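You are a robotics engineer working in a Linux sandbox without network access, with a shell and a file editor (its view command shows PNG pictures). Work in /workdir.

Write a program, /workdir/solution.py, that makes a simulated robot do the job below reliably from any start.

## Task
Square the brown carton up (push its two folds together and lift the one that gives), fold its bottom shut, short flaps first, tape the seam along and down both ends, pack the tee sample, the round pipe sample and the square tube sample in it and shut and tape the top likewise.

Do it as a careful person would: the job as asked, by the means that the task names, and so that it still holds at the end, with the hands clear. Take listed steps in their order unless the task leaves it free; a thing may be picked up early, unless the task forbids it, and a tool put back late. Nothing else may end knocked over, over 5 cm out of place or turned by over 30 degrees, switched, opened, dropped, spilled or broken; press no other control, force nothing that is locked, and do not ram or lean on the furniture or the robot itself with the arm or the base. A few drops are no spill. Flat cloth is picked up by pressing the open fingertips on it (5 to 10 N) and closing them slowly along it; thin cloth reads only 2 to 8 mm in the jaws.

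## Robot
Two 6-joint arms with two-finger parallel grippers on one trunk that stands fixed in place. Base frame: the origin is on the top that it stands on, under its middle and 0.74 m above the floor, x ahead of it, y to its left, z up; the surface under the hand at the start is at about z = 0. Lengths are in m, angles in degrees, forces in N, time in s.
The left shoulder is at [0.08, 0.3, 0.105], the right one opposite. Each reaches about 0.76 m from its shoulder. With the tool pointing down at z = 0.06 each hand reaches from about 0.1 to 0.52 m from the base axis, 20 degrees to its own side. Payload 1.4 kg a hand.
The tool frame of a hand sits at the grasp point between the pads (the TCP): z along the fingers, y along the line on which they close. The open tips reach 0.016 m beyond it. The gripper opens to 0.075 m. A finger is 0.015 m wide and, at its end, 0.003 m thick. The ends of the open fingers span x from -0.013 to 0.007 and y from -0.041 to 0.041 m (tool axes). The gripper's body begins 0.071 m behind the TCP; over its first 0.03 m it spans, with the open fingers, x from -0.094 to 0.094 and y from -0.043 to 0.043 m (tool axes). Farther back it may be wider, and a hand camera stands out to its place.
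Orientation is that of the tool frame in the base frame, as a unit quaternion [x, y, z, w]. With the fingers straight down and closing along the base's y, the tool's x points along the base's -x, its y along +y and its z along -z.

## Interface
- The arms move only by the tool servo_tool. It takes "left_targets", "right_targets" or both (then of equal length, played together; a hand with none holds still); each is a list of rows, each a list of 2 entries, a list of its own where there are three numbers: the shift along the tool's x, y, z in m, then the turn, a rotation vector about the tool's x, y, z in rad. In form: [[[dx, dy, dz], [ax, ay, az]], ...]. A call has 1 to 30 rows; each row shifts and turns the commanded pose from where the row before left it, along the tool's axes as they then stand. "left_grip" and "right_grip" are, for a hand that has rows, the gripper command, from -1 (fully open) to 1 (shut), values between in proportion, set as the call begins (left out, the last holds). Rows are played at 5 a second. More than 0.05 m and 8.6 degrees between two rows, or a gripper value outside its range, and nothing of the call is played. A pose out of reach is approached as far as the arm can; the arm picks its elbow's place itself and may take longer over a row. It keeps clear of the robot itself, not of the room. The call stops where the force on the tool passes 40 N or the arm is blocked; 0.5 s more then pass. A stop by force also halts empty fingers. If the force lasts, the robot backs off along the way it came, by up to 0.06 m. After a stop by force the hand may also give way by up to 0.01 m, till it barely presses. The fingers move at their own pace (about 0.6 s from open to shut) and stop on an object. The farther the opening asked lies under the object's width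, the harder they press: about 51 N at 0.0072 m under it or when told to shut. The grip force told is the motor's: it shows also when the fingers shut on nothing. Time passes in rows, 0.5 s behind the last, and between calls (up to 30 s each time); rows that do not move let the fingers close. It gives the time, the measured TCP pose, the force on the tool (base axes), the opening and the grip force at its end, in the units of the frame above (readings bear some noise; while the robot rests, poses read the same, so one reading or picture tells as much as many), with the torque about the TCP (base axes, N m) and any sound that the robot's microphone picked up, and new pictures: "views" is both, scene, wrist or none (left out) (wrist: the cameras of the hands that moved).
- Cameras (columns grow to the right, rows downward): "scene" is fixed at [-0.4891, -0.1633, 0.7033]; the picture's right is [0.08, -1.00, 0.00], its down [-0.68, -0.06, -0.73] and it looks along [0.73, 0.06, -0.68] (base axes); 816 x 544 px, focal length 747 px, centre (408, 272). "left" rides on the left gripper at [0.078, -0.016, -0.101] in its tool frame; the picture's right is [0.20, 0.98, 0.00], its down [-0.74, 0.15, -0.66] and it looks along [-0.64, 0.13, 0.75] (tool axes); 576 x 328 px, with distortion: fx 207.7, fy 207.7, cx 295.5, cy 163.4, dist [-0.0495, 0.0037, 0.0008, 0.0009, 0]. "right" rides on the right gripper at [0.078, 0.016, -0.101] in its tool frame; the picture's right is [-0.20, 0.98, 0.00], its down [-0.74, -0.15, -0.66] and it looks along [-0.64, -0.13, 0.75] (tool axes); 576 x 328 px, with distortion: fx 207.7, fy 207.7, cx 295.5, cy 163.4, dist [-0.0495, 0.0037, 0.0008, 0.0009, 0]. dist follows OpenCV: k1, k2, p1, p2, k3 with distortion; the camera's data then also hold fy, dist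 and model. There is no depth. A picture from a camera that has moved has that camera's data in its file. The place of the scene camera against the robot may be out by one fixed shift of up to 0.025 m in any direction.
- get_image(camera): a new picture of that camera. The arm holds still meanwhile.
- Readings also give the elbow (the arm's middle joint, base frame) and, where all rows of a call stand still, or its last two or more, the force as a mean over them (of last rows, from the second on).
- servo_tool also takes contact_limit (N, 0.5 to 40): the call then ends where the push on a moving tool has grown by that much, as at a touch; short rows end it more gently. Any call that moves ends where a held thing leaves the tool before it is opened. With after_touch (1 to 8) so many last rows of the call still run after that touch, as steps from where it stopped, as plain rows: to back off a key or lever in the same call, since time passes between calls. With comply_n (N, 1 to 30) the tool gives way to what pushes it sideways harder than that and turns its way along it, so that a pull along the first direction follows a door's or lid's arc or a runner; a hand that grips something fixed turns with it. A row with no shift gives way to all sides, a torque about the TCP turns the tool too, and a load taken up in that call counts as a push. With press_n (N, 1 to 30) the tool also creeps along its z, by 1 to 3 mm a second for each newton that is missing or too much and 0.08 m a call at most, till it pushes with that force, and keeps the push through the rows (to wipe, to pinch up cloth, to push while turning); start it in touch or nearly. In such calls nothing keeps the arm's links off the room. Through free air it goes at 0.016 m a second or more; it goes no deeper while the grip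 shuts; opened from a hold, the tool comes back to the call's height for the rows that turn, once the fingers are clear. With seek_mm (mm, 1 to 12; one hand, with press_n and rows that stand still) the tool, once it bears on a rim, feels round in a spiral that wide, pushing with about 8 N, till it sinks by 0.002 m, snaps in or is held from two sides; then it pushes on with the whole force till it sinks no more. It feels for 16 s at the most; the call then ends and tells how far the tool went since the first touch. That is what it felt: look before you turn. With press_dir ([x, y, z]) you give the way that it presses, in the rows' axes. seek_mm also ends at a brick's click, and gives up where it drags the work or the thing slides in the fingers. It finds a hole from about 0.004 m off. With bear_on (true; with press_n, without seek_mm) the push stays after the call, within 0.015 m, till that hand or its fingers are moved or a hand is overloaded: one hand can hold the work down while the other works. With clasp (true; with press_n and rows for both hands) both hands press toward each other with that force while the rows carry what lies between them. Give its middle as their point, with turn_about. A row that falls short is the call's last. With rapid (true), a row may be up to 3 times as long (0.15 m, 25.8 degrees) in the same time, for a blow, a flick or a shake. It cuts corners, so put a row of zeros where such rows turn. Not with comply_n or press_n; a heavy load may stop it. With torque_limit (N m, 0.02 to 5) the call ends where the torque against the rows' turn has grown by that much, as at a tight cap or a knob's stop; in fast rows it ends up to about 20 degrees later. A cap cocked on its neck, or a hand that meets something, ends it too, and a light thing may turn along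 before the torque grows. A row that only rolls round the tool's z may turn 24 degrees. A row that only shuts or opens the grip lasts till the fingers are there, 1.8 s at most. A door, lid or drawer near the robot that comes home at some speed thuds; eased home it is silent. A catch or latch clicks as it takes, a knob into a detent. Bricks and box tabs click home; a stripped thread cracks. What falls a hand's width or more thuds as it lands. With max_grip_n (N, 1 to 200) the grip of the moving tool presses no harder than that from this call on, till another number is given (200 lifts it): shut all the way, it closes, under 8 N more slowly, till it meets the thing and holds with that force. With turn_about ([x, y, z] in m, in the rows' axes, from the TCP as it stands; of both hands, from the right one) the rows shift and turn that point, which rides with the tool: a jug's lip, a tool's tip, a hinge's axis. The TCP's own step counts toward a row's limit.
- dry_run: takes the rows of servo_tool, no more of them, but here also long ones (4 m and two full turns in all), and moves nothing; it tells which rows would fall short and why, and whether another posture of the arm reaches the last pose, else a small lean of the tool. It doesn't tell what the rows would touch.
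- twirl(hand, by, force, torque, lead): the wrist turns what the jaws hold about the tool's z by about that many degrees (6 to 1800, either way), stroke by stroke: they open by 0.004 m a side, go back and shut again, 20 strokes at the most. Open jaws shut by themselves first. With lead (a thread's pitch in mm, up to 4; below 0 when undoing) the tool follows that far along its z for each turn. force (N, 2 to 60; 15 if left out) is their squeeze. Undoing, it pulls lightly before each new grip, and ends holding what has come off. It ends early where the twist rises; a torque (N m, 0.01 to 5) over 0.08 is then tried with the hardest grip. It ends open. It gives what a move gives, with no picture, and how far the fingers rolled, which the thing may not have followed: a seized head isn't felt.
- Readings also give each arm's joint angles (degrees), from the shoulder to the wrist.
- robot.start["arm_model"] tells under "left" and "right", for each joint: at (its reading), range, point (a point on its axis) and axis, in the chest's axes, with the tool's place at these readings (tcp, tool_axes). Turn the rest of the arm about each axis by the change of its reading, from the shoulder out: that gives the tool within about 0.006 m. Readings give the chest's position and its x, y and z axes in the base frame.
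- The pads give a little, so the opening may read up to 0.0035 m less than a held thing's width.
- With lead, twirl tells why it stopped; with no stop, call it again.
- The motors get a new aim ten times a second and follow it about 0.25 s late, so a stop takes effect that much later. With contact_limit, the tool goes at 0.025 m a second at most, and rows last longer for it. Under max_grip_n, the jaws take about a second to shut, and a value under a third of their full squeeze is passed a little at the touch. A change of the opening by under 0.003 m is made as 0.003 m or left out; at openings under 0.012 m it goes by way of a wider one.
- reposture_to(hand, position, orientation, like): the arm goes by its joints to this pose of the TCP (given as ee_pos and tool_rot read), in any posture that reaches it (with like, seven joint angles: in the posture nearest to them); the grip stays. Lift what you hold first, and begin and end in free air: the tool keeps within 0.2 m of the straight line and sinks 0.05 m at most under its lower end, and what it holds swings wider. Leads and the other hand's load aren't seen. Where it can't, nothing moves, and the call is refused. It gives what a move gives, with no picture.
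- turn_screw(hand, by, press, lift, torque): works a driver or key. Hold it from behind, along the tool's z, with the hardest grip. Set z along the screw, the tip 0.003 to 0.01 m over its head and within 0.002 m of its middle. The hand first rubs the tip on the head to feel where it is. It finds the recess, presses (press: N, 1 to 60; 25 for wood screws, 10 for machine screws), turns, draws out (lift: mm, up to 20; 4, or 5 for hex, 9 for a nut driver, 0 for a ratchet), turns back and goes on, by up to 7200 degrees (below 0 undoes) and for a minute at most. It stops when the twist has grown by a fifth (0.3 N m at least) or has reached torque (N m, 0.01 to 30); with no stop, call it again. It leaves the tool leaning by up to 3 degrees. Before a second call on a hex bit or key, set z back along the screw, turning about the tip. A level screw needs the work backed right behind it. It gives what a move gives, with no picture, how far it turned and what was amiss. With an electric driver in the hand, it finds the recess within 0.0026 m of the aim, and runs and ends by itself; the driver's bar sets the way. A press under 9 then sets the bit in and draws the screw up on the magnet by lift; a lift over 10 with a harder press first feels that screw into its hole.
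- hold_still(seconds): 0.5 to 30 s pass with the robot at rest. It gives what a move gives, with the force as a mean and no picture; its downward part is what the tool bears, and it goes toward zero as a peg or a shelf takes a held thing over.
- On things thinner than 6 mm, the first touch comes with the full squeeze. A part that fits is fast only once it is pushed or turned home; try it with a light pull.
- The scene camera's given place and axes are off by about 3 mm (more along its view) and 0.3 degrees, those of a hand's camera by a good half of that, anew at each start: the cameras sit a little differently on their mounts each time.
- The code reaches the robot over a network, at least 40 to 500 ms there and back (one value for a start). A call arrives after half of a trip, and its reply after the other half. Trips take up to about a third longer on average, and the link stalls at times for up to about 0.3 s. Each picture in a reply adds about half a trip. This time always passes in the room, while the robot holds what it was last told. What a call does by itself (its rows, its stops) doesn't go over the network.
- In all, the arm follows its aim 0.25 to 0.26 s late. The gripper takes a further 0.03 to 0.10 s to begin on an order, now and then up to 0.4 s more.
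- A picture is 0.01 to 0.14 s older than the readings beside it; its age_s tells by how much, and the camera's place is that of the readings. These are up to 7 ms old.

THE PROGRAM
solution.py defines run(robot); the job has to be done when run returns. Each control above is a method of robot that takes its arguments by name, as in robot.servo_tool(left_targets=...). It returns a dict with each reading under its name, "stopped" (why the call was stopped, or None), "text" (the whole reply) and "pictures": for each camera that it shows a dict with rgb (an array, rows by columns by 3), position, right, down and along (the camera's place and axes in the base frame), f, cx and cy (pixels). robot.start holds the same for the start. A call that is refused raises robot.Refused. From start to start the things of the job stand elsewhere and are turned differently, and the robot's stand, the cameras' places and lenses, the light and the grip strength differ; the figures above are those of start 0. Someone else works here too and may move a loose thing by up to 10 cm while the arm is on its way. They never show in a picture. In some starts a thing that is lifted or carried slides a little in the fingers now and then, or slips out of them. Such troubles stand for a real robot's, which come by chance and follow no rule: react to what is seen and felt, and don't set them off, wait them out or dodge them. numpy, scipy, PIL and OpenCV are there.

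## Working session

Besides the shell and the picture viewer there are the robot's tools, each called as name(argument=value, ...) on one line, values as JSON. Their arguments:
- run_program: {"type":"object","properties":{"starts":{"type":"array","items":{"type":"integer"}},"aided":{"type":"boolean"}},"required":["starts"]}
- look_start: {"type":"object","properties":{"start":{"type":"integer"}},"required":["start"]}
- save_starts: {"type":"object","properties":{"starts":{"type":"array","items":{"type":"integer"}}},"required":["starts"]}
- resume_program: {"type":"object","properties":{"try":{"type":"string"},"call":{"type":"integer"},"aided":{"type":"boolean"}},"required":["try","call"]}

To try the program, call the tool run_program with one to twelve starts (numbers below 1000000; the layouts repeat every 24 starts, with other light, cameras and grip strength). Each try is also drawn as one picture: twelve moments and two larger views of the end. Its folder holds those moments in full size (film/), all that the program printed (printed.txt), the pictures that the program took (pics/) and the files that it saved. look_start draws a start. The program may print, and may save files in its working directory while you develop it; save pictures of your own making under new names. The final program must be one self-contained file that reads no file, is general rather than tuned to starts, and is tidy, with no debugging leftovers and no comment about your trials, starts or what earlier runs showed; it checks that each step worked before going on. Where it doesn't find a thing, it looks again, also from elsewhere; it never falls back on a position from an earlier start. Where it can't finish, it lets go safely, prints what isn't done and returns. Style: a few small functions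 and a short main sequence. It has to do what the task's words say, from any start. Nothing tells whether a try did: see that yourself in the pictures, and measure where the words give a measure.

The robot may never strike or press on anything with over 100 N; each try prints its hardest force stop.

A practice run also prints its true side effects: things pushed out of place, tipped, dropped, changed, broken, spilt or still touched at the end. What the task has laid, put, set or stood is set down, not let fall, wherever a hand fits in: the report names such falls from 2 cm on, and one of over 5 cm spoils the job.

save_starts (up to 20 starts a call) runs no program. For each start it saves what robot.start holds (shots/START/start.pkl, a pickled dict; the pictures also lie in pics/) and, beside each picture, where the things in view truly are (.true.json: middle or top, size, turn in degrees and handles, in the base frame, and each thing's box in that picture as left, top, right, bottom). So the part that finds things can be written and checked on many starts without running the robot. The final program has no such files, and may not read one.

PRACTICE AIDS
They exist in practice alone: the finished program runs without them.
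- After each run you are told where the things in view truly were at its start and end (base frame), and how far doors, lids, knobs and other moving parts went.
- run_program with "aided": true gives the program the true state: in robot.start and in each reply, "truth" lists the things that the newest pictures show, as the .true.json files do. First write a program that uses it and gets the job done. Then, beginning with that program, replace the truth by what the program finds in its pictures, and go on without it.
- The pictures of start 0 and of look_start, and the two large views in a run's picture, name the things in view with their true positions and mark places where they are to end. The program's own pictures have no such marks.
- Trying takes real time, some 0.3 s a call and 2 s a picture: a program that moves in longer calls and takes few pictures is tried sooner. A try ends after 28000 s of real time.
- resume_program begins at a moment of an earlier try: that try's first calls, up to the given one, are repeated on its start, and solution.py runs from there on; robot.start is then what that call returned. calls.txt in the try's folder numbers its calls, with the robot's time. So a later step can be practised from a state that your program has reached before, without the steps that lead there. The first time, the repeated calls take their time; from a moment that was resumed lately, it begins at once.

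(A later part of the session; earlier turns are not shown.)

```bash
cd /workdir && cat src/f_handle.py src/g_square.py
```

```text
# ---------------------------------------------------------------- handling things

REST = {L: V(-75, -35, 95, 60, 0, 0), R: V(-45, -35, 95, 60, 0, 0)}


def withdraw(b, h):
    b.travel(h, fk(h, REST[h]))


def bring(b, goals, gaps=()):
    """Takes the hands to their goals one after the other, the second first out of the way if need be."""
    for i, (h, goal) in enumerate(goals.items()):
        idle = not i and not b.push[OTHER[h]]
        gap = dict(gaps).get(h)
        if idle and b.room(h, ik(h, goal)[0], list(b.solids), tips=.03) < min(.015, b.fit(h, [goal], ['arm'], None)):
            withdraw(b, OTHER[h])
        try:
            b.travel(h, goal, gap)
        except Blocked:
            if not idle:
                raise
            withdraw(b, OTHER[h])
            b.travel(h, goal, gap)


def see(b, *guesses, least=.6):
    """Finds a thing anew and gives the guess that fits. Where the cameras don't show it, they look from elsewhere."""
    thing, views = guesses[0], b.look()
    middle = xf(thing.pose, Z * (.1 if thing.name == 'carton' else .02))
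    for h, slant, roll in ((R, .6, 0), (L, .7, 0), (R, 1, 70), (L, 1, -70), (R, .3, -70), (None, 0, 0)):
        found = find(b, guesses, views, least=least if h else .4)
        if found:
            return found
        if h and not b.push[h] + b.borne[h] and norm(middle - BASE[h]) < .85:
            with suppress(Blocked):
                views += glance(b, h, middle, slant, .3, roll) + b.look('scene')
    raise Trouble(f'the {thing.name} is not to be seen')


def inspect(b, thing):
    """Finds a small thing anew from close by."""
    with suppress(Blocked):
        b.peer(R, xf(thing.pose, Z * .02), unit((thing.pose[:3, 3] - BASE[R]) * (1, 1, 0)) * .5 - Z, .24)
    see(b, thing)


def approach(b, thing, plan, gaps=()):
    """Brings the hands to the poses of plan(), and does so anew if the thing has been moved meanwhile."""
    for _ in range(4):
        before = thing.pose
        bring(b, plan(), gaps)
        in_view = find(b, [thing], b.look(), least=.5)
        if not in_view:
            see(b, thing, least=.5)
        moved, turned = dist(thing.pose, before)
        if moved < .012 and (wrap(turned, 180) ** 2 < 36 or isinstance(thing, Pipe)):
            return None if in_view else bring(b, plan(), gaps)
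    raise Trouble(f'the {thing.name} does not stay put')


def clearance(b, P, skip=()):
    """How far the points of a thing stay from the robot's stand and from other things."""
    return np.min([g.min(-1) for g in off_stand(P, .012).values()] + [outside(P, 0, b.obstacles(skip))], 0)


def backed(M, by=.03):
    """The tool pose from which to go to M."""
    return shift(M, (Z - M[..., :3, 2]) * by)


def unladen(b, **solids):
    """The robot as it would be with empty hands, and with these obstacles changed."""
    other = copy(b)
    other.load, other.solids = dict.fromkeys(BASE, NOTHING), {**b.solids, **solids}
    return other


def grasp_room(b, thing, M, opening, skip=()):
    return b.fit(R, [M, backed(M)], (thing.name, 'arm', *skip), opening)


def best_grasp(b, thing, upright=False, skip=()):
    """How much room the right hand has to take the thing, by which grasp, and how that is varied."""
    def best(grasp):
        def room(*x):
            return grasp_room(b, thing, thing.pose @ grasp.pose(*x), grasp.opening, skip)

        x = choose(room, grasp.usual, grasp.span, .006 if thing is b.gun else .012)
        return min(room(*x), .012) - .0001 * norm(x - grasp.usual) / 5, grasp, x

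    return max(map(best, thing.grasps(upright)), key=lambda choice: choice[0])


def pick(b, thing, upright=False):
    """Takes the thing with the right hand."""
    def plan():
        choice[:] = _, grasp, x = best_grasp(b, thing, upright)
        return {R: backed(thing.pose @ grasp.pose(*x))}

    choice = []
    approach(b, thing, plan, {R: thing.grasps(upright)[0].opening})
    above, (room, grasp, x) = plan()[R], choice
    print('#grasp', thing.name, I(x * V(1000, 1, 1, 1)), round(float(room), 3))
    if room < -.008:
        raise Blocked(f'no room to take the {thing.name}')
    if dist(above, b.goal[R])[1] > 20:
        bring(b, {R: above})
    M = backed(above, -.03)
    b.move(R, lerp(M, above, .6))
    b.settle(R)
    b.move(R, M, .01)
    b.settle(R)
    b.grip(R, 1)
    b.say('grip', R)
    if abs(b.gap(R) + .001 - grasp.width) > .004:
        raise Trouble(f'the {thing.name} was missed')
    if thing.home is None:
        thing.home = thing.x.copy()
    b.held = thing, inv(grasp.pose(*x * (1, 0, 1, 0)))
    b.load[R] = np.c_[xf(b.held[1], thing.balls[:, :3]), thing.balls[:, 3]]
    b.borne[R] = [(Z * thing.weight, b.load[R][:4, :3].mean(0) * .6 + b.held[1][:3, 3] * .4)]
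    del b.solids[thing.name]
    b.move(R, above, .012)


def lower(b, M):
    """Lowers what the right hand holds till it stands, with the hand at about M."""
    b.move(R, shift(M, Z * .02), .02)
    b.settle(R)
    b.move(R, shift(M, Z * .008), .006)
    b.borne[R] = []
    b.move(R, shift(b.touch(R, M), Z * -.001))
    b.say('set', R)


def release(b, wider):
    """Opens the right hand by so much, and notes where the thing from it is."""
    thing, hold = b.held
    pose = b.pose(R) @ hold
    thing.x = V(*pose[:2, 3], yaw_of(pose))
    b.held, b.load[R], b.borne[R] = None, NOTHING, []
    note(b, thing)
    b.grip(R, jaws(min(b.gap(R) + wider, .075)))


def put(b, pose):
    """Sets what the right hand holds down on the bench."""
    M = pose @ inv(b.held[1])
    bring(b, {R: shift(M, Z * .06)})
    lower(b, M)
    release(b, .035)
    b.move(R, backed(b.goal[R]), .015)


def free_spot(b, usual, span, zone=(), need=lambda pose: 1):
    """A pose on the open bench and outside the zone where the right hand can set what it holds, and the room there."""
    def room(x, y, yaw):
        pose = flat(x, y, yaw)
        P, r = xf(pose, thing.balls[:, :3]), thing.balls[:, 3]
        inland = (b.bench[1] - P[..., :4, :] @ b.bench[0].T).min((-1, -2)) - .045
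        return np.minimum(need(pose), np.min([inland, outside(P, r, b.obstacles()) - .01, outside(P, r, zone) + .015,
                                              grasp_room(bare, thing, pose @ inv(hold), .06)], 0))

    (thing, hold), bare = b.held, unladen(b)
    x = choose(room, usual, span, .012)
    print('#spot', thing.name, I(x * MM), round(float(room(*x)), 3))
    return flat(*x), room(*x)


def within(thing, zone):
    return outside(xf(thing.pose, thing.balls[:, :3]), thing.balls[:, 3], zone) < -.012


def set_aside(b, thing, zone):
    """Moves the thing out of the zone, if it lies there."""
    if within(thing, zone):
        pick(b, thing)
        place = b.pose(R) @ b.held[1]
        put(b, free_spot(b, (*place[:2, 3], yaw_of(place)), (.35, .35, 90), zone)[0])
        see(b, thing, least=.5)


# ---------------------------------------------------------------- squaring the carton up and turning it over

# Where both arms can work on the carton: to open it, to tip it up, to fold its flaps and to tape it.
OPENING, TIPPING = flat(.255, -.18, -56), flat(.312, -.255, -97)
FOLDING, TAPING = flat(.31, -.2, -50), flat(.325, -.21, -53)


def fold(angle):
    """The fold that rises, in the frame of the lying carton."""
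    return V(LONG, 0, WALL) + ry(-angle)[..., 0] * 2 * SHORT


def upright_tip(C, p, tilt, out=28, at=END):
    """Shut fingers with their flat toward -x, the hand leaning toward +x by tilt and toward -y by out."""
    return C @ T(p, ry(tilt) @ rx(out) @ pointing(0, 90, -90)) @ T(-at)


def anchor(C, z=0):
    return tip(C, (-.117, 0, z), -18, 52, -90)


PAW = V(.002, .0375, .016)      # the end of one of the open fingers


def astride(C, angle, up=0, off=0):
    """Open fingers astride the rising fold, one on the roof and one behind the wall."""
    behind = max(0, WALL / np.sin(rad(angle)) - .014 / np.tan(rad(angle))) + off
    return upright_tip(C, fold(angle) + V(behind - .0728, 0, WALL + .001 + up), 14, 18, PAW)


def finger(C, x, y, head, pitch, z=.012):
    return tip(C, V(x, y, z), head, pitch, -90)


def drag(b, goal):
    """Slides the flat carton to the goal under a fingertip of each hand."""
    def room(h, *x):
        return b.fit(h, [finger(C, *x, z) for C in (b.carton.pose, goal) for z in (.01, .05)], ('carton', 'arm'))

    def plan():
        for h, usual in ((L, (-.06, .02, 0, 75)), (R, (.1, .03, 0, 98))):
            spots[h] = choose(lambda *x: room(h, *x), usual, (.04, .06, 40, 23), .02)
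        return {h: finger(b.carton.pose, *spots[h], .05) for h in BASE}

    spots = {}
    approach(b, b.carton, plan, {L: 0, R: 0})
    C = b.carton.pose
    for h in BASE:
        b.goal[h] = b.touch(h, finger(C, *spots[h]))
        b.press(h, -4 * Z)
    paths = {h: [M @ inv(C) @ b.goal[h] for M in line(C, goal, .012, 3)] for h in BASE}
    b.push = {h: [(unit((paths[h][-1] - b.goal[h])[:3, 3]) * 2 - 4 * Z, END)] for h in BASE}
    b.follow(paths, .006, 3)
    b.relax(L, R)
    b.moves({h: shift(b.pose(h), Z * .04) for h in BASE})
    b.carton = see(b, b.carton.but(goal))


def push_folds(b, height):
    """Pushes the two folds of the flat carton together and lifts the right one, which gives."""
    approach(b, b.carton, lambda: {L: anchor(b.carton.pose @ T(-X * .008), .04),
                                   R: upright_tip(b.carton.pose, (.28, 0, .03), 28)}, {L: 0, R: 0})
    C = b.carton.pose
    u = C[:3, 0]
    b.move(L, anchor(C, .02))
    b.settle(L)
    b.goal[L] = b.touch(L, anchor(C, .004))
    b.press(L, -14 * Z)
    z = xf(b.touch(R, upright_tip(C, (.28, 0, 0), 28)), END)[2] + height
    b.move(R, upright_tip(C, (.28, 0, z + .006), 28))
    b.move(R, upright_tip(C, (.27, 0, z), 28))
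    b.settle(R)
    b.move(R, upright_tip(C, (.25, 0, z), 28), .005)
    for angle, force in ((2, 5), (2, 10), (2, 16), (2, 22), (2, 28), (5, 28), (8, 28), (11, 26), (15, 24), (20, 20),
                         (28, 16), (38, 12), (50, 9), (62, 7), (76, 5), (90, 4)):
        b.push = {L: [(u * force * .8 - Z * max(14, force * .7), END)],
                  R: [(C[:3, :3] @ unit(V(-LONG, 0, WALL) - fold(angle)) * force, END)]}
        p = fold(angle) - fold(2) + V(.25 + .01 * min(1, (angle - 2) / 30), 0, z)
        b.play({R: line(b.goal[R], upright_tip(C, p, np.clip(32 - .6 * angle, -3, 28)), .006), L: [b.goal[L]] * 2})
    b.hold(20)
    b.relax(R)
    b.play({R: [upright_tip(C, fold(a) + V(.0003 * (90 - a), 0, 0), -3) for a in range(86, 14, -4)]})
    b.nudge(R, u * .02 + Z * .03)
    b.relax(L)
    b.nudge(L, Z * .03 - u * .01)
    b.carton = see(b, *[b.carton.but(angle=a) for a in (40, 25, 55, 2)])


def lean_over(b):
    """Leans the half open carton over to the other side and holds it there, so that it springs back to square."""
    approach(b, b.carton, lambda: {L: anchor(b.carton.pose @ T(-X * .008), .03),
                                   R: astride(b.carton.pose, b.carton.x[3], .035, .015)}, {L: 0, R: .075})
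    C, now = b.carton.pose, b.carton.x[3]
    u = C[:3, 0]

    def lean(steps):
        for a, along, down in steps:
            if a > now:
                b.push[R] = [(-u * along, PAW * (1, -1, 1)), (-Z * down, PAW)]
                b.move(R, astride(C, a, .003 * (not down)), .008)

    b.goal[L] = b.touch(L, anchor(C, .004))
    b.press(L, u * 3 - Z * 6)
    b.move(R, astride(C, now, .004, .012), .008)
    b.settle(R)
    lean([(now + 5, 2, 0), (55, 3, 0), (70, 3, 0), (82, 3, 2), (89, 3, 9), (93, 2, 19)])
    b.relax(L)
    b.nudge(L, (Z - u) * .02)
    note(b, b.carton.but(angle=93))
    withdraw(b, L)
    lean([(102, 0, 16), (115, 0, 9), (130, 0, 5), (138, 0, 4)])
    b.hold(30)
    b.hold(25)
    b.relax(R)
    b.play({R: [astride(C, a, .005) for a in range(134, 76, -4)]})
    b.nudge(R, u * .012 + Z * .008)
    b.nudge(R, u * .085)
    b.carton = see(b, *[b.carton.but(angle=a) for a in (90, 75, 55)])


def square_up(b):
    for height in (.009, .008, .011, .007, .009):
        for _ in range(3):
            if b.carton.x[3] < 12 and (V(*dist(b.carton.pose, OPENING)) > (.015, 5)).any():
                drag(b, OPENING)
        if b.carton.x[3] < 12:
            push_folds(b, height)
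    for _ in range(3):
        if 12 < b.carton.x[3] < 85:
            lean_over(b)
    if not 83 < b.carton.x[3] < 100:
        raise Trouble('the carton is not square')


SIDE = {L: -1, R: 1}
PINS = {L: (0, 20, 0), R: (135, 25, 0)}     # how the fingers usually point at the end walls


def pin(h, F, off, *angles):
    """A fingertip on an end wall; F lies midway between the two walls."""
    return tip(F, X * SIDE[h] * (LONG + WALL + .001 + off), *angles)


def pin_room(b, h, way, angles, skip):
    """How well a hand that points so fits on the end wall all along the way, with only its tip touching."""
    poses = [pin(h, way[0], .025, *angles)] + [pin(h, F, 0, *angles) for F in way]
    return np.minimum(b.fit(h, poses, skip, force=way[0][..., :3, 0] * -6 * SIDE[h]),
                      skim(h, pointing(*angles), X * SIDE[h]) / 800)


def clasp(b, course, force):
    """Holds the carton between a fingertip on each end wall, and takes their middle through the frames of course()."""
    def plan():
        way = course()
        for h, usual in PINS.items():
            angles[h] = choose(lambda *x: pin_room(b, h, way, x, ('carton', 'arm')), usual, (45, 40, 180), .02)
        print('#pins', {h: (I(a), round(float(pin_room(b, h, way, a, ('carton', 'arm'))), 3)) for h, a in angles.items()})
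        return {h: pin(h, way[0], .025, *angles[h]) for h in BASE}

    angles = {}
    approach(b, b.carton, plan, {L: 0, R: 0})
    way = course()
    b.moves({h: pin(h, way[0], .015, *angles[h]) for h in BASE})
    b.settle(L, R)
    b.moves({h: pin(h, way[0], 0, *angles[h]) for h in BASE}, .008)
    for F, G in zip([way[0]] + way, way):
        b.push = {h: [(-SIDE[h] * G[:3, 0] * force, END)] for h in BASE}
        b.play({h: [pin(h, M, 0, *angles[h]) for M in line(F, G, .008, 2) + [G] * 2] for h in BASE})
        b.say('pin', L, R)
        if norm(xf(b.pose(L), END) - xf(b.pose(R), END)) < 2 * LONG - .02:
            break
    b.relax(L, R)
    b.hold(2)
    b.moves({h: pin(h, G, .025, *angles[h]) for h in BASE}, .008)


def slide(b, goal, within=(.012, 4)):
    """Slides the open carton to the goal. The fingers press a little aslant, so that it stays square."""
    def course():
        c = b.carton
        F = T(Z * max(c.height - .02, .07), rz((c.x[3] - 90) / 3)) if c.height else T(ry(-c.x[3])[:, 0] * .05, ry(-3))
        return [M @ F for M in (c.pose, lerp(c.pose, aim, .5), aim)]

    aim = goal
    for _ in range(3):
        if (V(*dist(b.carton.pose, goal)) > within).any():
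            clasp(b, course, 3.5)
            b.carton = see(b, b.carton.but(goal))
            if (V(*dist(b.carton.pose, aim)) < (.025, 10)).all():
                aim = lerp(goal, aim @ inv(b.carton.pose) @ goal, .7)


def nip(C, angle, slant, x, off=0):
    """Jaws on the near edge of the lying carton's roof, coming in aslant from the left."""
    return C @ T(fold(angle) + V(x - LONG, -.107 - off, WALL / 2), rz(-slant) @ frame(Y, -X)) @ T(Z * -off)


def tipped(C, angle):
    """The lying carton's frame when it has been tipped away from the robot and still touches the bench."""
    return C @ T(Z * (.126 * np.sin(rad(angle)) + .079 * np.cos(rad(angle))), rx(-angle)) @ T(Z * -.079)


def nip_room(b, C, slant, x, skip):
    poses = [nip(C, 90, slant, x, .028)] + [nip(tipped(C, a), 90, slant, x) for a in (0, 30)]
    corner = xf(inv(nip(T(), 90, slant, x)), (-.112, -.1215, .156))[..., 0]
    return np.minimum(b.fit(L, poses, skip, .04), corner - .001)


def stand_up(b, goal):
    """Takes the lying carton by its near flap and stands it at the goal, bottom up."""
    def plan():
        grasp[:] = choose(lambda *x: nip_room(b, b.carton.pose, *x, ('carton', 'arm')), (58, -.04), (20, .06), .02)
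        return {L: nip(b.carton.pose, b.carton.x[3], *grasp, .03)}

    grasp = np.zeros(2)
    withdraw(b, R)
    approach(b, b.carton, plan, {L: .04})
    c = b.carton
    b.move(L, plan()[L])
    b.settle(L)
    b.move(L, nip(c.pose, c.x[3], *grasp), .01)
    b.settle(L)
    b.grip(L, 1)
    b.say('nip', L)
    b.press(L, Z * -2.5)
    b.follow({L: [nip(c.pose, a, *grasp) for a in np.arange(c.x[3], 108, 2)]}, .01, 2)
    b.say('lean', L)
    b.relax(L)
    b.play({L: [nip(c.pose, a, *grasp) for a in range(106, 90, -2)]})
    b.say('back', L)
    b.push[L] = [(Z * 1.2, Z * .09)]
    way = [shift(tipped(lerp(c.pose, goal, (a / 90) ** 2), a), Z * min(a / 1500, .01)) for a in range(2, 91, 2)]
    b.play({L: [nip(C, 92, *grasp) for C in way]})
    b.settle(L)
    b.say('over', L)
    b.relax(L)
    b.nudge(L, Z * -.012, .003)
    b.say('down', L)
    b.grip(L, jaws(.03))
    b.move(L, nip(tipped(goal, 90), 92, *grasp, .03), .01)
    b.carton = see(b, c.but(goal, 88, height=BOTTOM_UP), c, c.but(goal))


def turn_bottom_up(b):
    for _ in range(3):
        if b.carton.height == LYING:
            slide(b, TIPPING)
            stand_up(b, FOLDING)
    if b.carton.height != BOTTOM_UP:
        raise Trouble('the carton does not stand')


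def turn_upright(b):
    """Lifts the carton by two points off its middle, so that it swings round, and sets it down on its taped bottom."""
    def course():
        if b.carton.height == LYING:
            first, *way = (-.033, .07), (0, .128), (0, .128), (0, .1), (.009, .083)
        else:
            first, *way = (-.037, .098), (0, .162), (0, .162), (-.035, .15), (.05, .124), (.037, .078)
        return [b.carton.pose @ T((0, *first))] + [goal @ T((0, *p)) for p in way]

    goal = FOLDING @ flat(-.012, .01, -8)
    for _ in range(4):
        if b.carton.height != UPRIGHT:
            clasp(b, course, 7)
            c = b.carton.but(goal)
            turned = [c.but(angle=90, upper=np.zeros(4), lower=SHUT, height=h) for h in (UPRIGHT, LYING)]
            b.carton = see(b, *turned, c)
    if b.carton.height != UPRIGHT:
        raise Trouble('the carton is not upright')
```

```bash
cd /workdir && cat src/h_flaps.py src/i_tape.py
```

```text
# ---------------------------------------------------------------- folding the flaps

RIGHT, FAR, LEFT, NEAR = range(4)


def spot(c, i, angle, reach=.057, along=0):
    """A frame on the outside of upper flap i (or of its wall): x out of the card, z away from the hinge."""
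    return c.poses(c.x)[i] @ T(V(WALL / 2, 0, HINGE[i]), ry(-angle)) @ T((WALL / 2, along, reach))


def poke(c, F, off, angles, at=END):
    """The tool pose that has this point of the fingers over the spot F."""
    return T(xf(F, X * off), c.pose[:3, :3] @ pointing(*angles)) @ T(-at)


def finger_way(b, h, i, end, along, usual, span, gap=0, other=None):
    """Gives the pose of a finger on flap i for any angle, such that the hand clears the flaps on either side."""
    c, start = b.carton, b.carton.x[4 + i]
    beside = [part for k, part in enumerate(c.solids(c.x)) if (k - i) % 2 and k % 4 != LEFT]

    def pose(angle, off, x):
        return poke(c, spot(c, i, angle, .057 + 2 * off * (gap > 0), along), off, x, END + Y * gap / 2)

    def room(*x):
        poses = [pose(start, .02, x)] + [pose(a, 0, x) for a in np.linspace(start, end, 4)]
        gaps = [b.apart(h, ik(h, M)[0], [other], 0) + .015 for M in poses[2:] if other is not None]
        return np.min(gaps + [b.fit(h, poses, ('carton', 'arm'), gap, beside),
                              skim(h, poses[0][..., :3, :3], spot(c, i, end)[:3, 0]) / 800 + .02], 0)

    best = choose(room, usual, span, .015)
    print('#way', h, I(best), round(float(room(*best)), 3))
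    return lambda angle, off=0: pose(angle, off, best)


STANCE = {LEFT: ((0, 12, 0), (2, 25, 2), .06), RIGHT: ((135, 25, 0), (45, 40, 150), 0),
          NEAR: ((90, 42, 0), (45, 40, 150), 0)}      # of a hand that backs up a wall: angles, their span, opening


def backstop(b, h, i, along, others):
    """Gives the pose of the fingertips by wall i, clear of the other hand at these poses."""
    c, (usual, span, gap) = b.carton, STANCE[i]
    F = spot(c, i, 0, -.016, along)

    def room(*x):
        poses = [poke(c, F, off, x) for off in (0, .02)]
        return np.min([b.fit(h, poses, ('carton', 'arm'), gap, force=-7 * F[:3, 0]),
                       b.apart(h, ik(h, poses[0])[0], others, 0), skim(h, poses[0][..., :3, :3], F[:3, 0]) / 800], 0)

    best = choose(room, usual, span, .015)
    print('#stop', h, I(best), round(float(room(*best)), 3))
    return lambda off: poke(c, F, off, best)


def sprung(angle):
    """Where a flap comes to rest that has been held at this angle."""
    return .78 * angle - 25


def bend(b, h, i, way, end, force, answer, firm, gap=0):
    """Folds flap i under a finger and holds it till the crease has set. The other hand meets the force with answer."""
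    c, other, start = b.carton, OTHER[h], b.carton.x[4 + i]
    b.move(h, way(start, .004), .008)
    b.settle(h)
    angles = np.linspace(start, end, int((end - start) / 14) + 2)
    for a, z in zip(angles, angles[1:]):
        F = -spot(c, i, min(z, 120))[:3, 0] * force * min(1, .45 + (z - start) / 55)
        b.push = {h: [(F, END + Y * gap / 2)], other: [(answer(F), END)]}
        b.follow({h: [way(k) for k in np.linspace(a, z, 4)[1:]], **({other: [b.goal[other]]} if firm else {})}, .006, 2)
    for _ in range(2):
        b.hold(28)
    b.say('held', h, other)
    b.relax(*((L, R) if firm else (h,)))
    free = sprung(end) - 10
    b.play({h: [way(a) for a in np.arange(end, free, -4)] + [way(free, .015)], other: [b.goal[other]]})


def check_flap(b, i, end):
    """Looks whether flap i has stayed folded. Where a long one has not, the short ones have been in its way."""
    angles = (sprung(end), 25, 3) if i in (FAR, NEAR) else (sprung(end), 3)
    b.carton = see(b, *[b.carton.but(upper=np.where(np.arange(4) == i, a, b.carton.x[4:])) for a in angles])
    if i in (FAR, NEAR) and b.carton.x[4 + i] < 30:
        b.carton.x[[4 + LEFT, 4 + RIGHT]] = 75


def fold_against(b, h, i, wall, end, force, along, usual, span, gap=0):
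    """Folds flap i with one hand while a fingertip of the other backs the carton up at this wall."""
    other, start = OTHER[h], b.carton.x[4 + i]

    def plan():
        way = finger_way(b, h, i, end, along, usual, span, gap)
        stop = backstop(b, other, wall, -along, [way(a) for a in np.linspace(start, end, 4)])
        ways[:] = way, stop
        return {other: stop(.02), h: way(start, .02)}

    ways = []
    approach(b, b.carton, plan, {h: gap, other: STANCE[wall][2]})
    bring(b, plan())
    b.settle(L, R)
    (way, stop), out = ways, spot(b.carton, wall, 0)[:3, 0]
    b.move(other, stop(.001), .008)
    bend(b, h, i, way, end, force, lambda F: -out * .8 * max(0, F @ out), True, gap)
    b.move(other, stop(.02), .01)
    check_flap(b, i, end)


def on_top(c, x, y, z, head=0, pitch=48):
    """Fingers on the shut flaps."""
    return tip(c.pose, V(x, y, c.height + HINGE[FAR] + WALL / 2 + .003 + z), head, pitch, 0)


def fold_held(b, i, end, force, hold, usual, span):
    """The right hand folds flap i while the left one holds the carton down at this point of its top."""
    def plan():
        ways[:] = [finger_way(b, R, i, end, .012 * (i == NEAR), usual, span, other=on_top(b.carton, *hold, 0))]
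        return {L: on_top(b.carton, *hold, .065), R: ways[0](b.carton.x[4 + i], .02)}

    ways = []
    approach(b, b.carton, plan, {L: 0, R: 0})
    bring(b, plan())
    b.settle(L, R)
    c = b.carton
    b.move(R, ways[0](c.x[4 + i]), .008)
    for z, push in ((.035, 0), (.02, 4), (.008, 8), (0, 13), (0, 17)):
        b.push[L] = [(-Z * push, END)]
        b.move(L, on_top(c, *hold, z), .005)
    b.say('down', L)
    bend(b, R, i, ways[0], end, force, lambda F: F * (-.6, -.6, 0) - 17 * Z, False)
    b.relax(L)
    b.move(L, on_top(c, *hold, .065), .006)
    check_flap(b, i, end)


def shut(b):
    """Folds the upper flaps in. The short ones go first, and well past flat, since they spring back."""
    for _ in range(14):
        flaps = b.carton.x[4:]
        if flaps[RIGHT] > 35:
            slide(b, FOLDING, (.025, 7))
        if flaps[RIGHT] < 35:
            fold_against(b, R, RIGHT, LEFT, 120, 7, 0, (20, 70, 0), (50, 15, 180))
        elif flaps[LEFT] < 35:
            fold_against(b, L, LEFT, RIGHT, 110, 6.5, 0, (0, 62, 0), (20, 15, 20))
        elif flaps[LEFT] < 85:
            fold_against(b, R, LEFT, LEFT, 152, 7, 0, (107, 76, 90), (60, 25, 180))
        elif flaps[RIGHT] < 85:
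            fold_held(b, RIGHT, 155, 7, (-.098, 0), (20, 70, 0), (50, 15, 180))
        elif flaps[FAR] < 38:
            fold_against(b, L, FAR, NEAR, 92, 10, .03, (0, 40, 0), (10, 22, 10), .04)
        elif flaps[NEAR] < 38:
            fold_held(b, NEAR, 92, 10, (-.04, .033), (75, 38, 0), (40, 30, 150))
        else:
            return
    raise Trouble('the flaps do not stay folded')


# ---------------------------------------------------------------- taping

ROLLER = T((.141, -.05, .029), rz(-5))      # on the gun
RIM = LONG + WALL + .0125                   # where the roller runs on an end wall


def seam(c):
    """The frame of the seam: x runs from the right end, where the tape starts, to the left one."""
    return c.pose @ T(Z * (c.height + HINGE[FAR] + WALL / 2), rz(180))


def gun_at(Q, x, z, slope):
    """The gun with its roller at x and z of the seam Q, and its handle leading and rising by slope."""
    return Q @ T((x, 0, z), ry(-slope) @ frame(Y, -X)) @ inv(ROLLER)


def check_hold(b):
    """Looks how the gun sits in the fingers."""
    load, b.load[R] = b.load[R], NOTHING
    views, b.load[R] = b.look(), load
    held = Held(b.pose(R), *b.held)
    share, x, _, _ = locate(b, held, views, held.x, .02)
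    print('#hold', round(share, 2), I(x * V(1000, 1000, 1000, 1, 1, 1)))
    if share < .3 or b.gap(R) < .015:
        raise Trouble('the tape gun has slipped')
    b.held = b.gun, held.slipped(x)


def hold_seam(b):
    """The open left hand presses both long flaps flat, and leans against the gun that is to come."""
    c = b.carton
    b.move(L, on_top(c, -.04, 0, .045, 0, 42), .01)
    for z, force, gap in ((.025, 4, .06), (.01, 10, .049), (0, 15, .042), (0, 19, .042)):
        b.push[L] = [(-Z * force, END)]
        b.play({L: line(b.goal[L], on_top(c, -.04, 0, z, 0, 45), .004)}, {L: jaws(gap)})
    b.say('hold', L)
    b.carton = see(b, c.but(upper=np.full(4, 90)))
    b.press(L, c.pose[:3, :3] @ V(3, 0, -19))


def hold_aside(b):
    """The left hand makes way for the gun, and holds the carton down by its far edge."""
    c = b.carton
    b.relax(L)
    b.move(L, on_top(c, -.04, 0, .03, 0, 45), .01)
    angles = choose(lambda *x: b.fit(L, [on_top(c, -.035, .06, z, *x) for z in (0, .03)], ('carton', 'arm')),
                    (-48, 40), (12, 10), .004)
    print('#aside', I(angles))
    b.move(L, on_top(c, -.035, .06, .03, *angles), grip=1)
    b.settle(L)
    b.move(L, on_top(c, -.035, .06, 0, *angles), .008)
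    for share in (.5, 1):
        b.press(L, c.pose[:3, :3] @ V(-2.5, 0, -16) * share)
    b.say('side', L)


def stroke(b):
    """Rolls the tape up the right end, along the seam and down the left end, and tilts the gun to cut it."""
    def roll(x, z, slope, ahead=0, down=0):
        b.push[R] = [(Q[:3, 0] * ahead - Z * down, roller)]
        b.play({R: line(b.goal[R], gun_at(Q @ T(steer), x, z, slope) @ inv(hold), .006, 3)})
        b.gunsay(Q, (x, z, slope, ahead, down), roller)
        x, y, z = xf(inv(Q) @ b.pose(R), roller)
        if abs(y) > .025 or (abs(x) < .1 and z < -.012):
            raise Trouble('the tape gun is off its way')
        steer[1] = np.clip(steer[1] - .6 * y, -.015, .015)
        return x, z

    Q, hold, steer = seam(b.carton), b.held[1], np.zeros(3)
    roller = xf(hold, ROLLER[:3, 3])
    for ahead in (0, 2.5, 5, 5):
        roll(-RIM, -.06, 93, ahead)
    for z in (-.045, -.028):
        wall = roll(-RIM, z, 92, 5, -2)[0]
    for up in np.arange(-.016, .03, .004):
        x, z = roll(wall, up, 90, 4.5, -2)
        if x > wall + .012 and z > -.005:
            break
    z = roll(-.085, z, 80, 0, 9)[1]
    x, z = roll(-.06, z, 72, 0, 10)
    hold_aside(b)
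    b.mark('aside')
    aim = -.06
    while x < .085 and aim < .13:
        aim += np.clip((.095 - x) / 2, .008, .028)
        x, z = roll(aim, z, 66 - 120 * aim, 0, 10)
    for aim in np.arange(aim, .17, .005):
        if roll(aim, z, 54, 0, 5.5)[1] < z - .003:
            break
    z -= .0125
    roll(RIM + .004, z - .012, 42)
    for depth, ahead in ((.012, -2), (.014, -4.5), (.035, -4.5), (.06, -4.5)):
        roll(RIM, z - depth, 38, ahead, 1)
    for slope in (46, 54, 60, 66, 72):
        roll(RIM, z - .06, slope, -4.5)
        if 'snap' in b.now['text']:
            break
    roll(RIM + .025, z - .06, slope)
    roll(RIM + .025, .045, 66)
    b.relax(L, R)
    b.move(L, backed(b.goal[L], .022), .012)


def bare(b, views):
    """Where the tape belongs, from end to end: 1 where the views show none, 0 where they do, else not a number."""
    Q, leg = seam(b.carton), np.linspace(-.04, -.008, 4)
    P = np.vstack([V(-.114, 0, leg), V(np.linspace(-.1, .1, 17), 0, 0), V(.114, 0, leg[::-1])])
    normals = np.where(P[:, 2:] < 0, X * np.sign(P[:, :1]), Z) @ Q[:3, :3].T
    across = xf(Q, P + V(-.05, -.01, .01, .05)[:, None, None] * Y)
    votes = []
    for view in views:
        view.screens = []
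        r, _, blue = np.log(cv2.GaussianBlur(view.rgb, (0, 0), 1) + 6).transpose(2, 0, 1)
        tint, rays = view.at(r - blue, view.pixels(across)), view.pose[:3, 3] - across[1]
        clear = ~view.hidden(across) & (tint > .27) & ((rays * normals).sum(1) > .25 * norm(rays, axis=1))
        strip, card = (np.where(clear[k], tint[k], np.nan) for k in ([1, 2], [0, 3]))
        votes.append(np.fmax(*strip) - np.fmin(*card) - abs(np.nan_to_num(card[0] - card[1])))
    print('#tint', I(np.nan_to_num(np.fmax.reduce(votes), nan=-9.9) * 10))
    return np.heaviside(.14 - np.fmax.reduce(votes), 0)


def taped(b):
    """Whether the tape runs along the seam and down both ends."""
    b.carton = see(b, *[b.carton.but(upper=(94, a, 94, a)) for a in (90, 53)])
    Q, views = seam(b.carton), b.look()
    for h, x, way in ((L, .114, -X - Z * .7), (R, -.114, X - Z * .7), (L, .04, -Z), (R, -.04, -Z)):
        if np.isnan(bare(b, views)[slice(12, None) if h == L else slice(13)]).any():
            with suppress(Blocked):
                b.peer(h, xf(Q, (x, 0, -.02)), Q[:3, :3] @ way, .22)
                views += b.look(h, 'scene')
    parts = np.split(bare(b, views), (4, 10, 15, 21))
    return b.carton.x[4 + NEAR] > 80 and all((part == 0).sum() >= max(1, (part == 1).sum()) for part in parts)


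def tape(b):
    """Tapes the seam on top. After the second one the gun goes back where it was found."""
    slide(b, TAPING)
    pick(b, b.gun)
    rest = b.gun.home if b.carton.height == UPRIGHT else b.gun.x
    approach(b, b.carton, lambda: {R: gun_at(seam(b.carton), -.16, -.06, 93) @ inv(b.held[1]),
                                   L: on_top(b.carton, -.045, 0, .07, 0, 36)}, {L: .071})
    b.settle(L, R)
    check_hold(b)
    b.gunsay(seam(b.carton), (0,) * 5, xf(b.held[1], ROLLER[:3, 3]))
    b.move(R, gun_at(seam(b.carton), -.16, -.06, 93) @ inv(b.held[1]))
    hold_seam(b)
    b.settle(R)
    b.mark('held')
    stroke(b)
    withdraw(b, L)
    put(b, free_spot(b, rest, (.02, .02, 12))[0])
    b.mark('put')
    if not taped(b):
        raise Trouble('the tape does not cover the seam')
```

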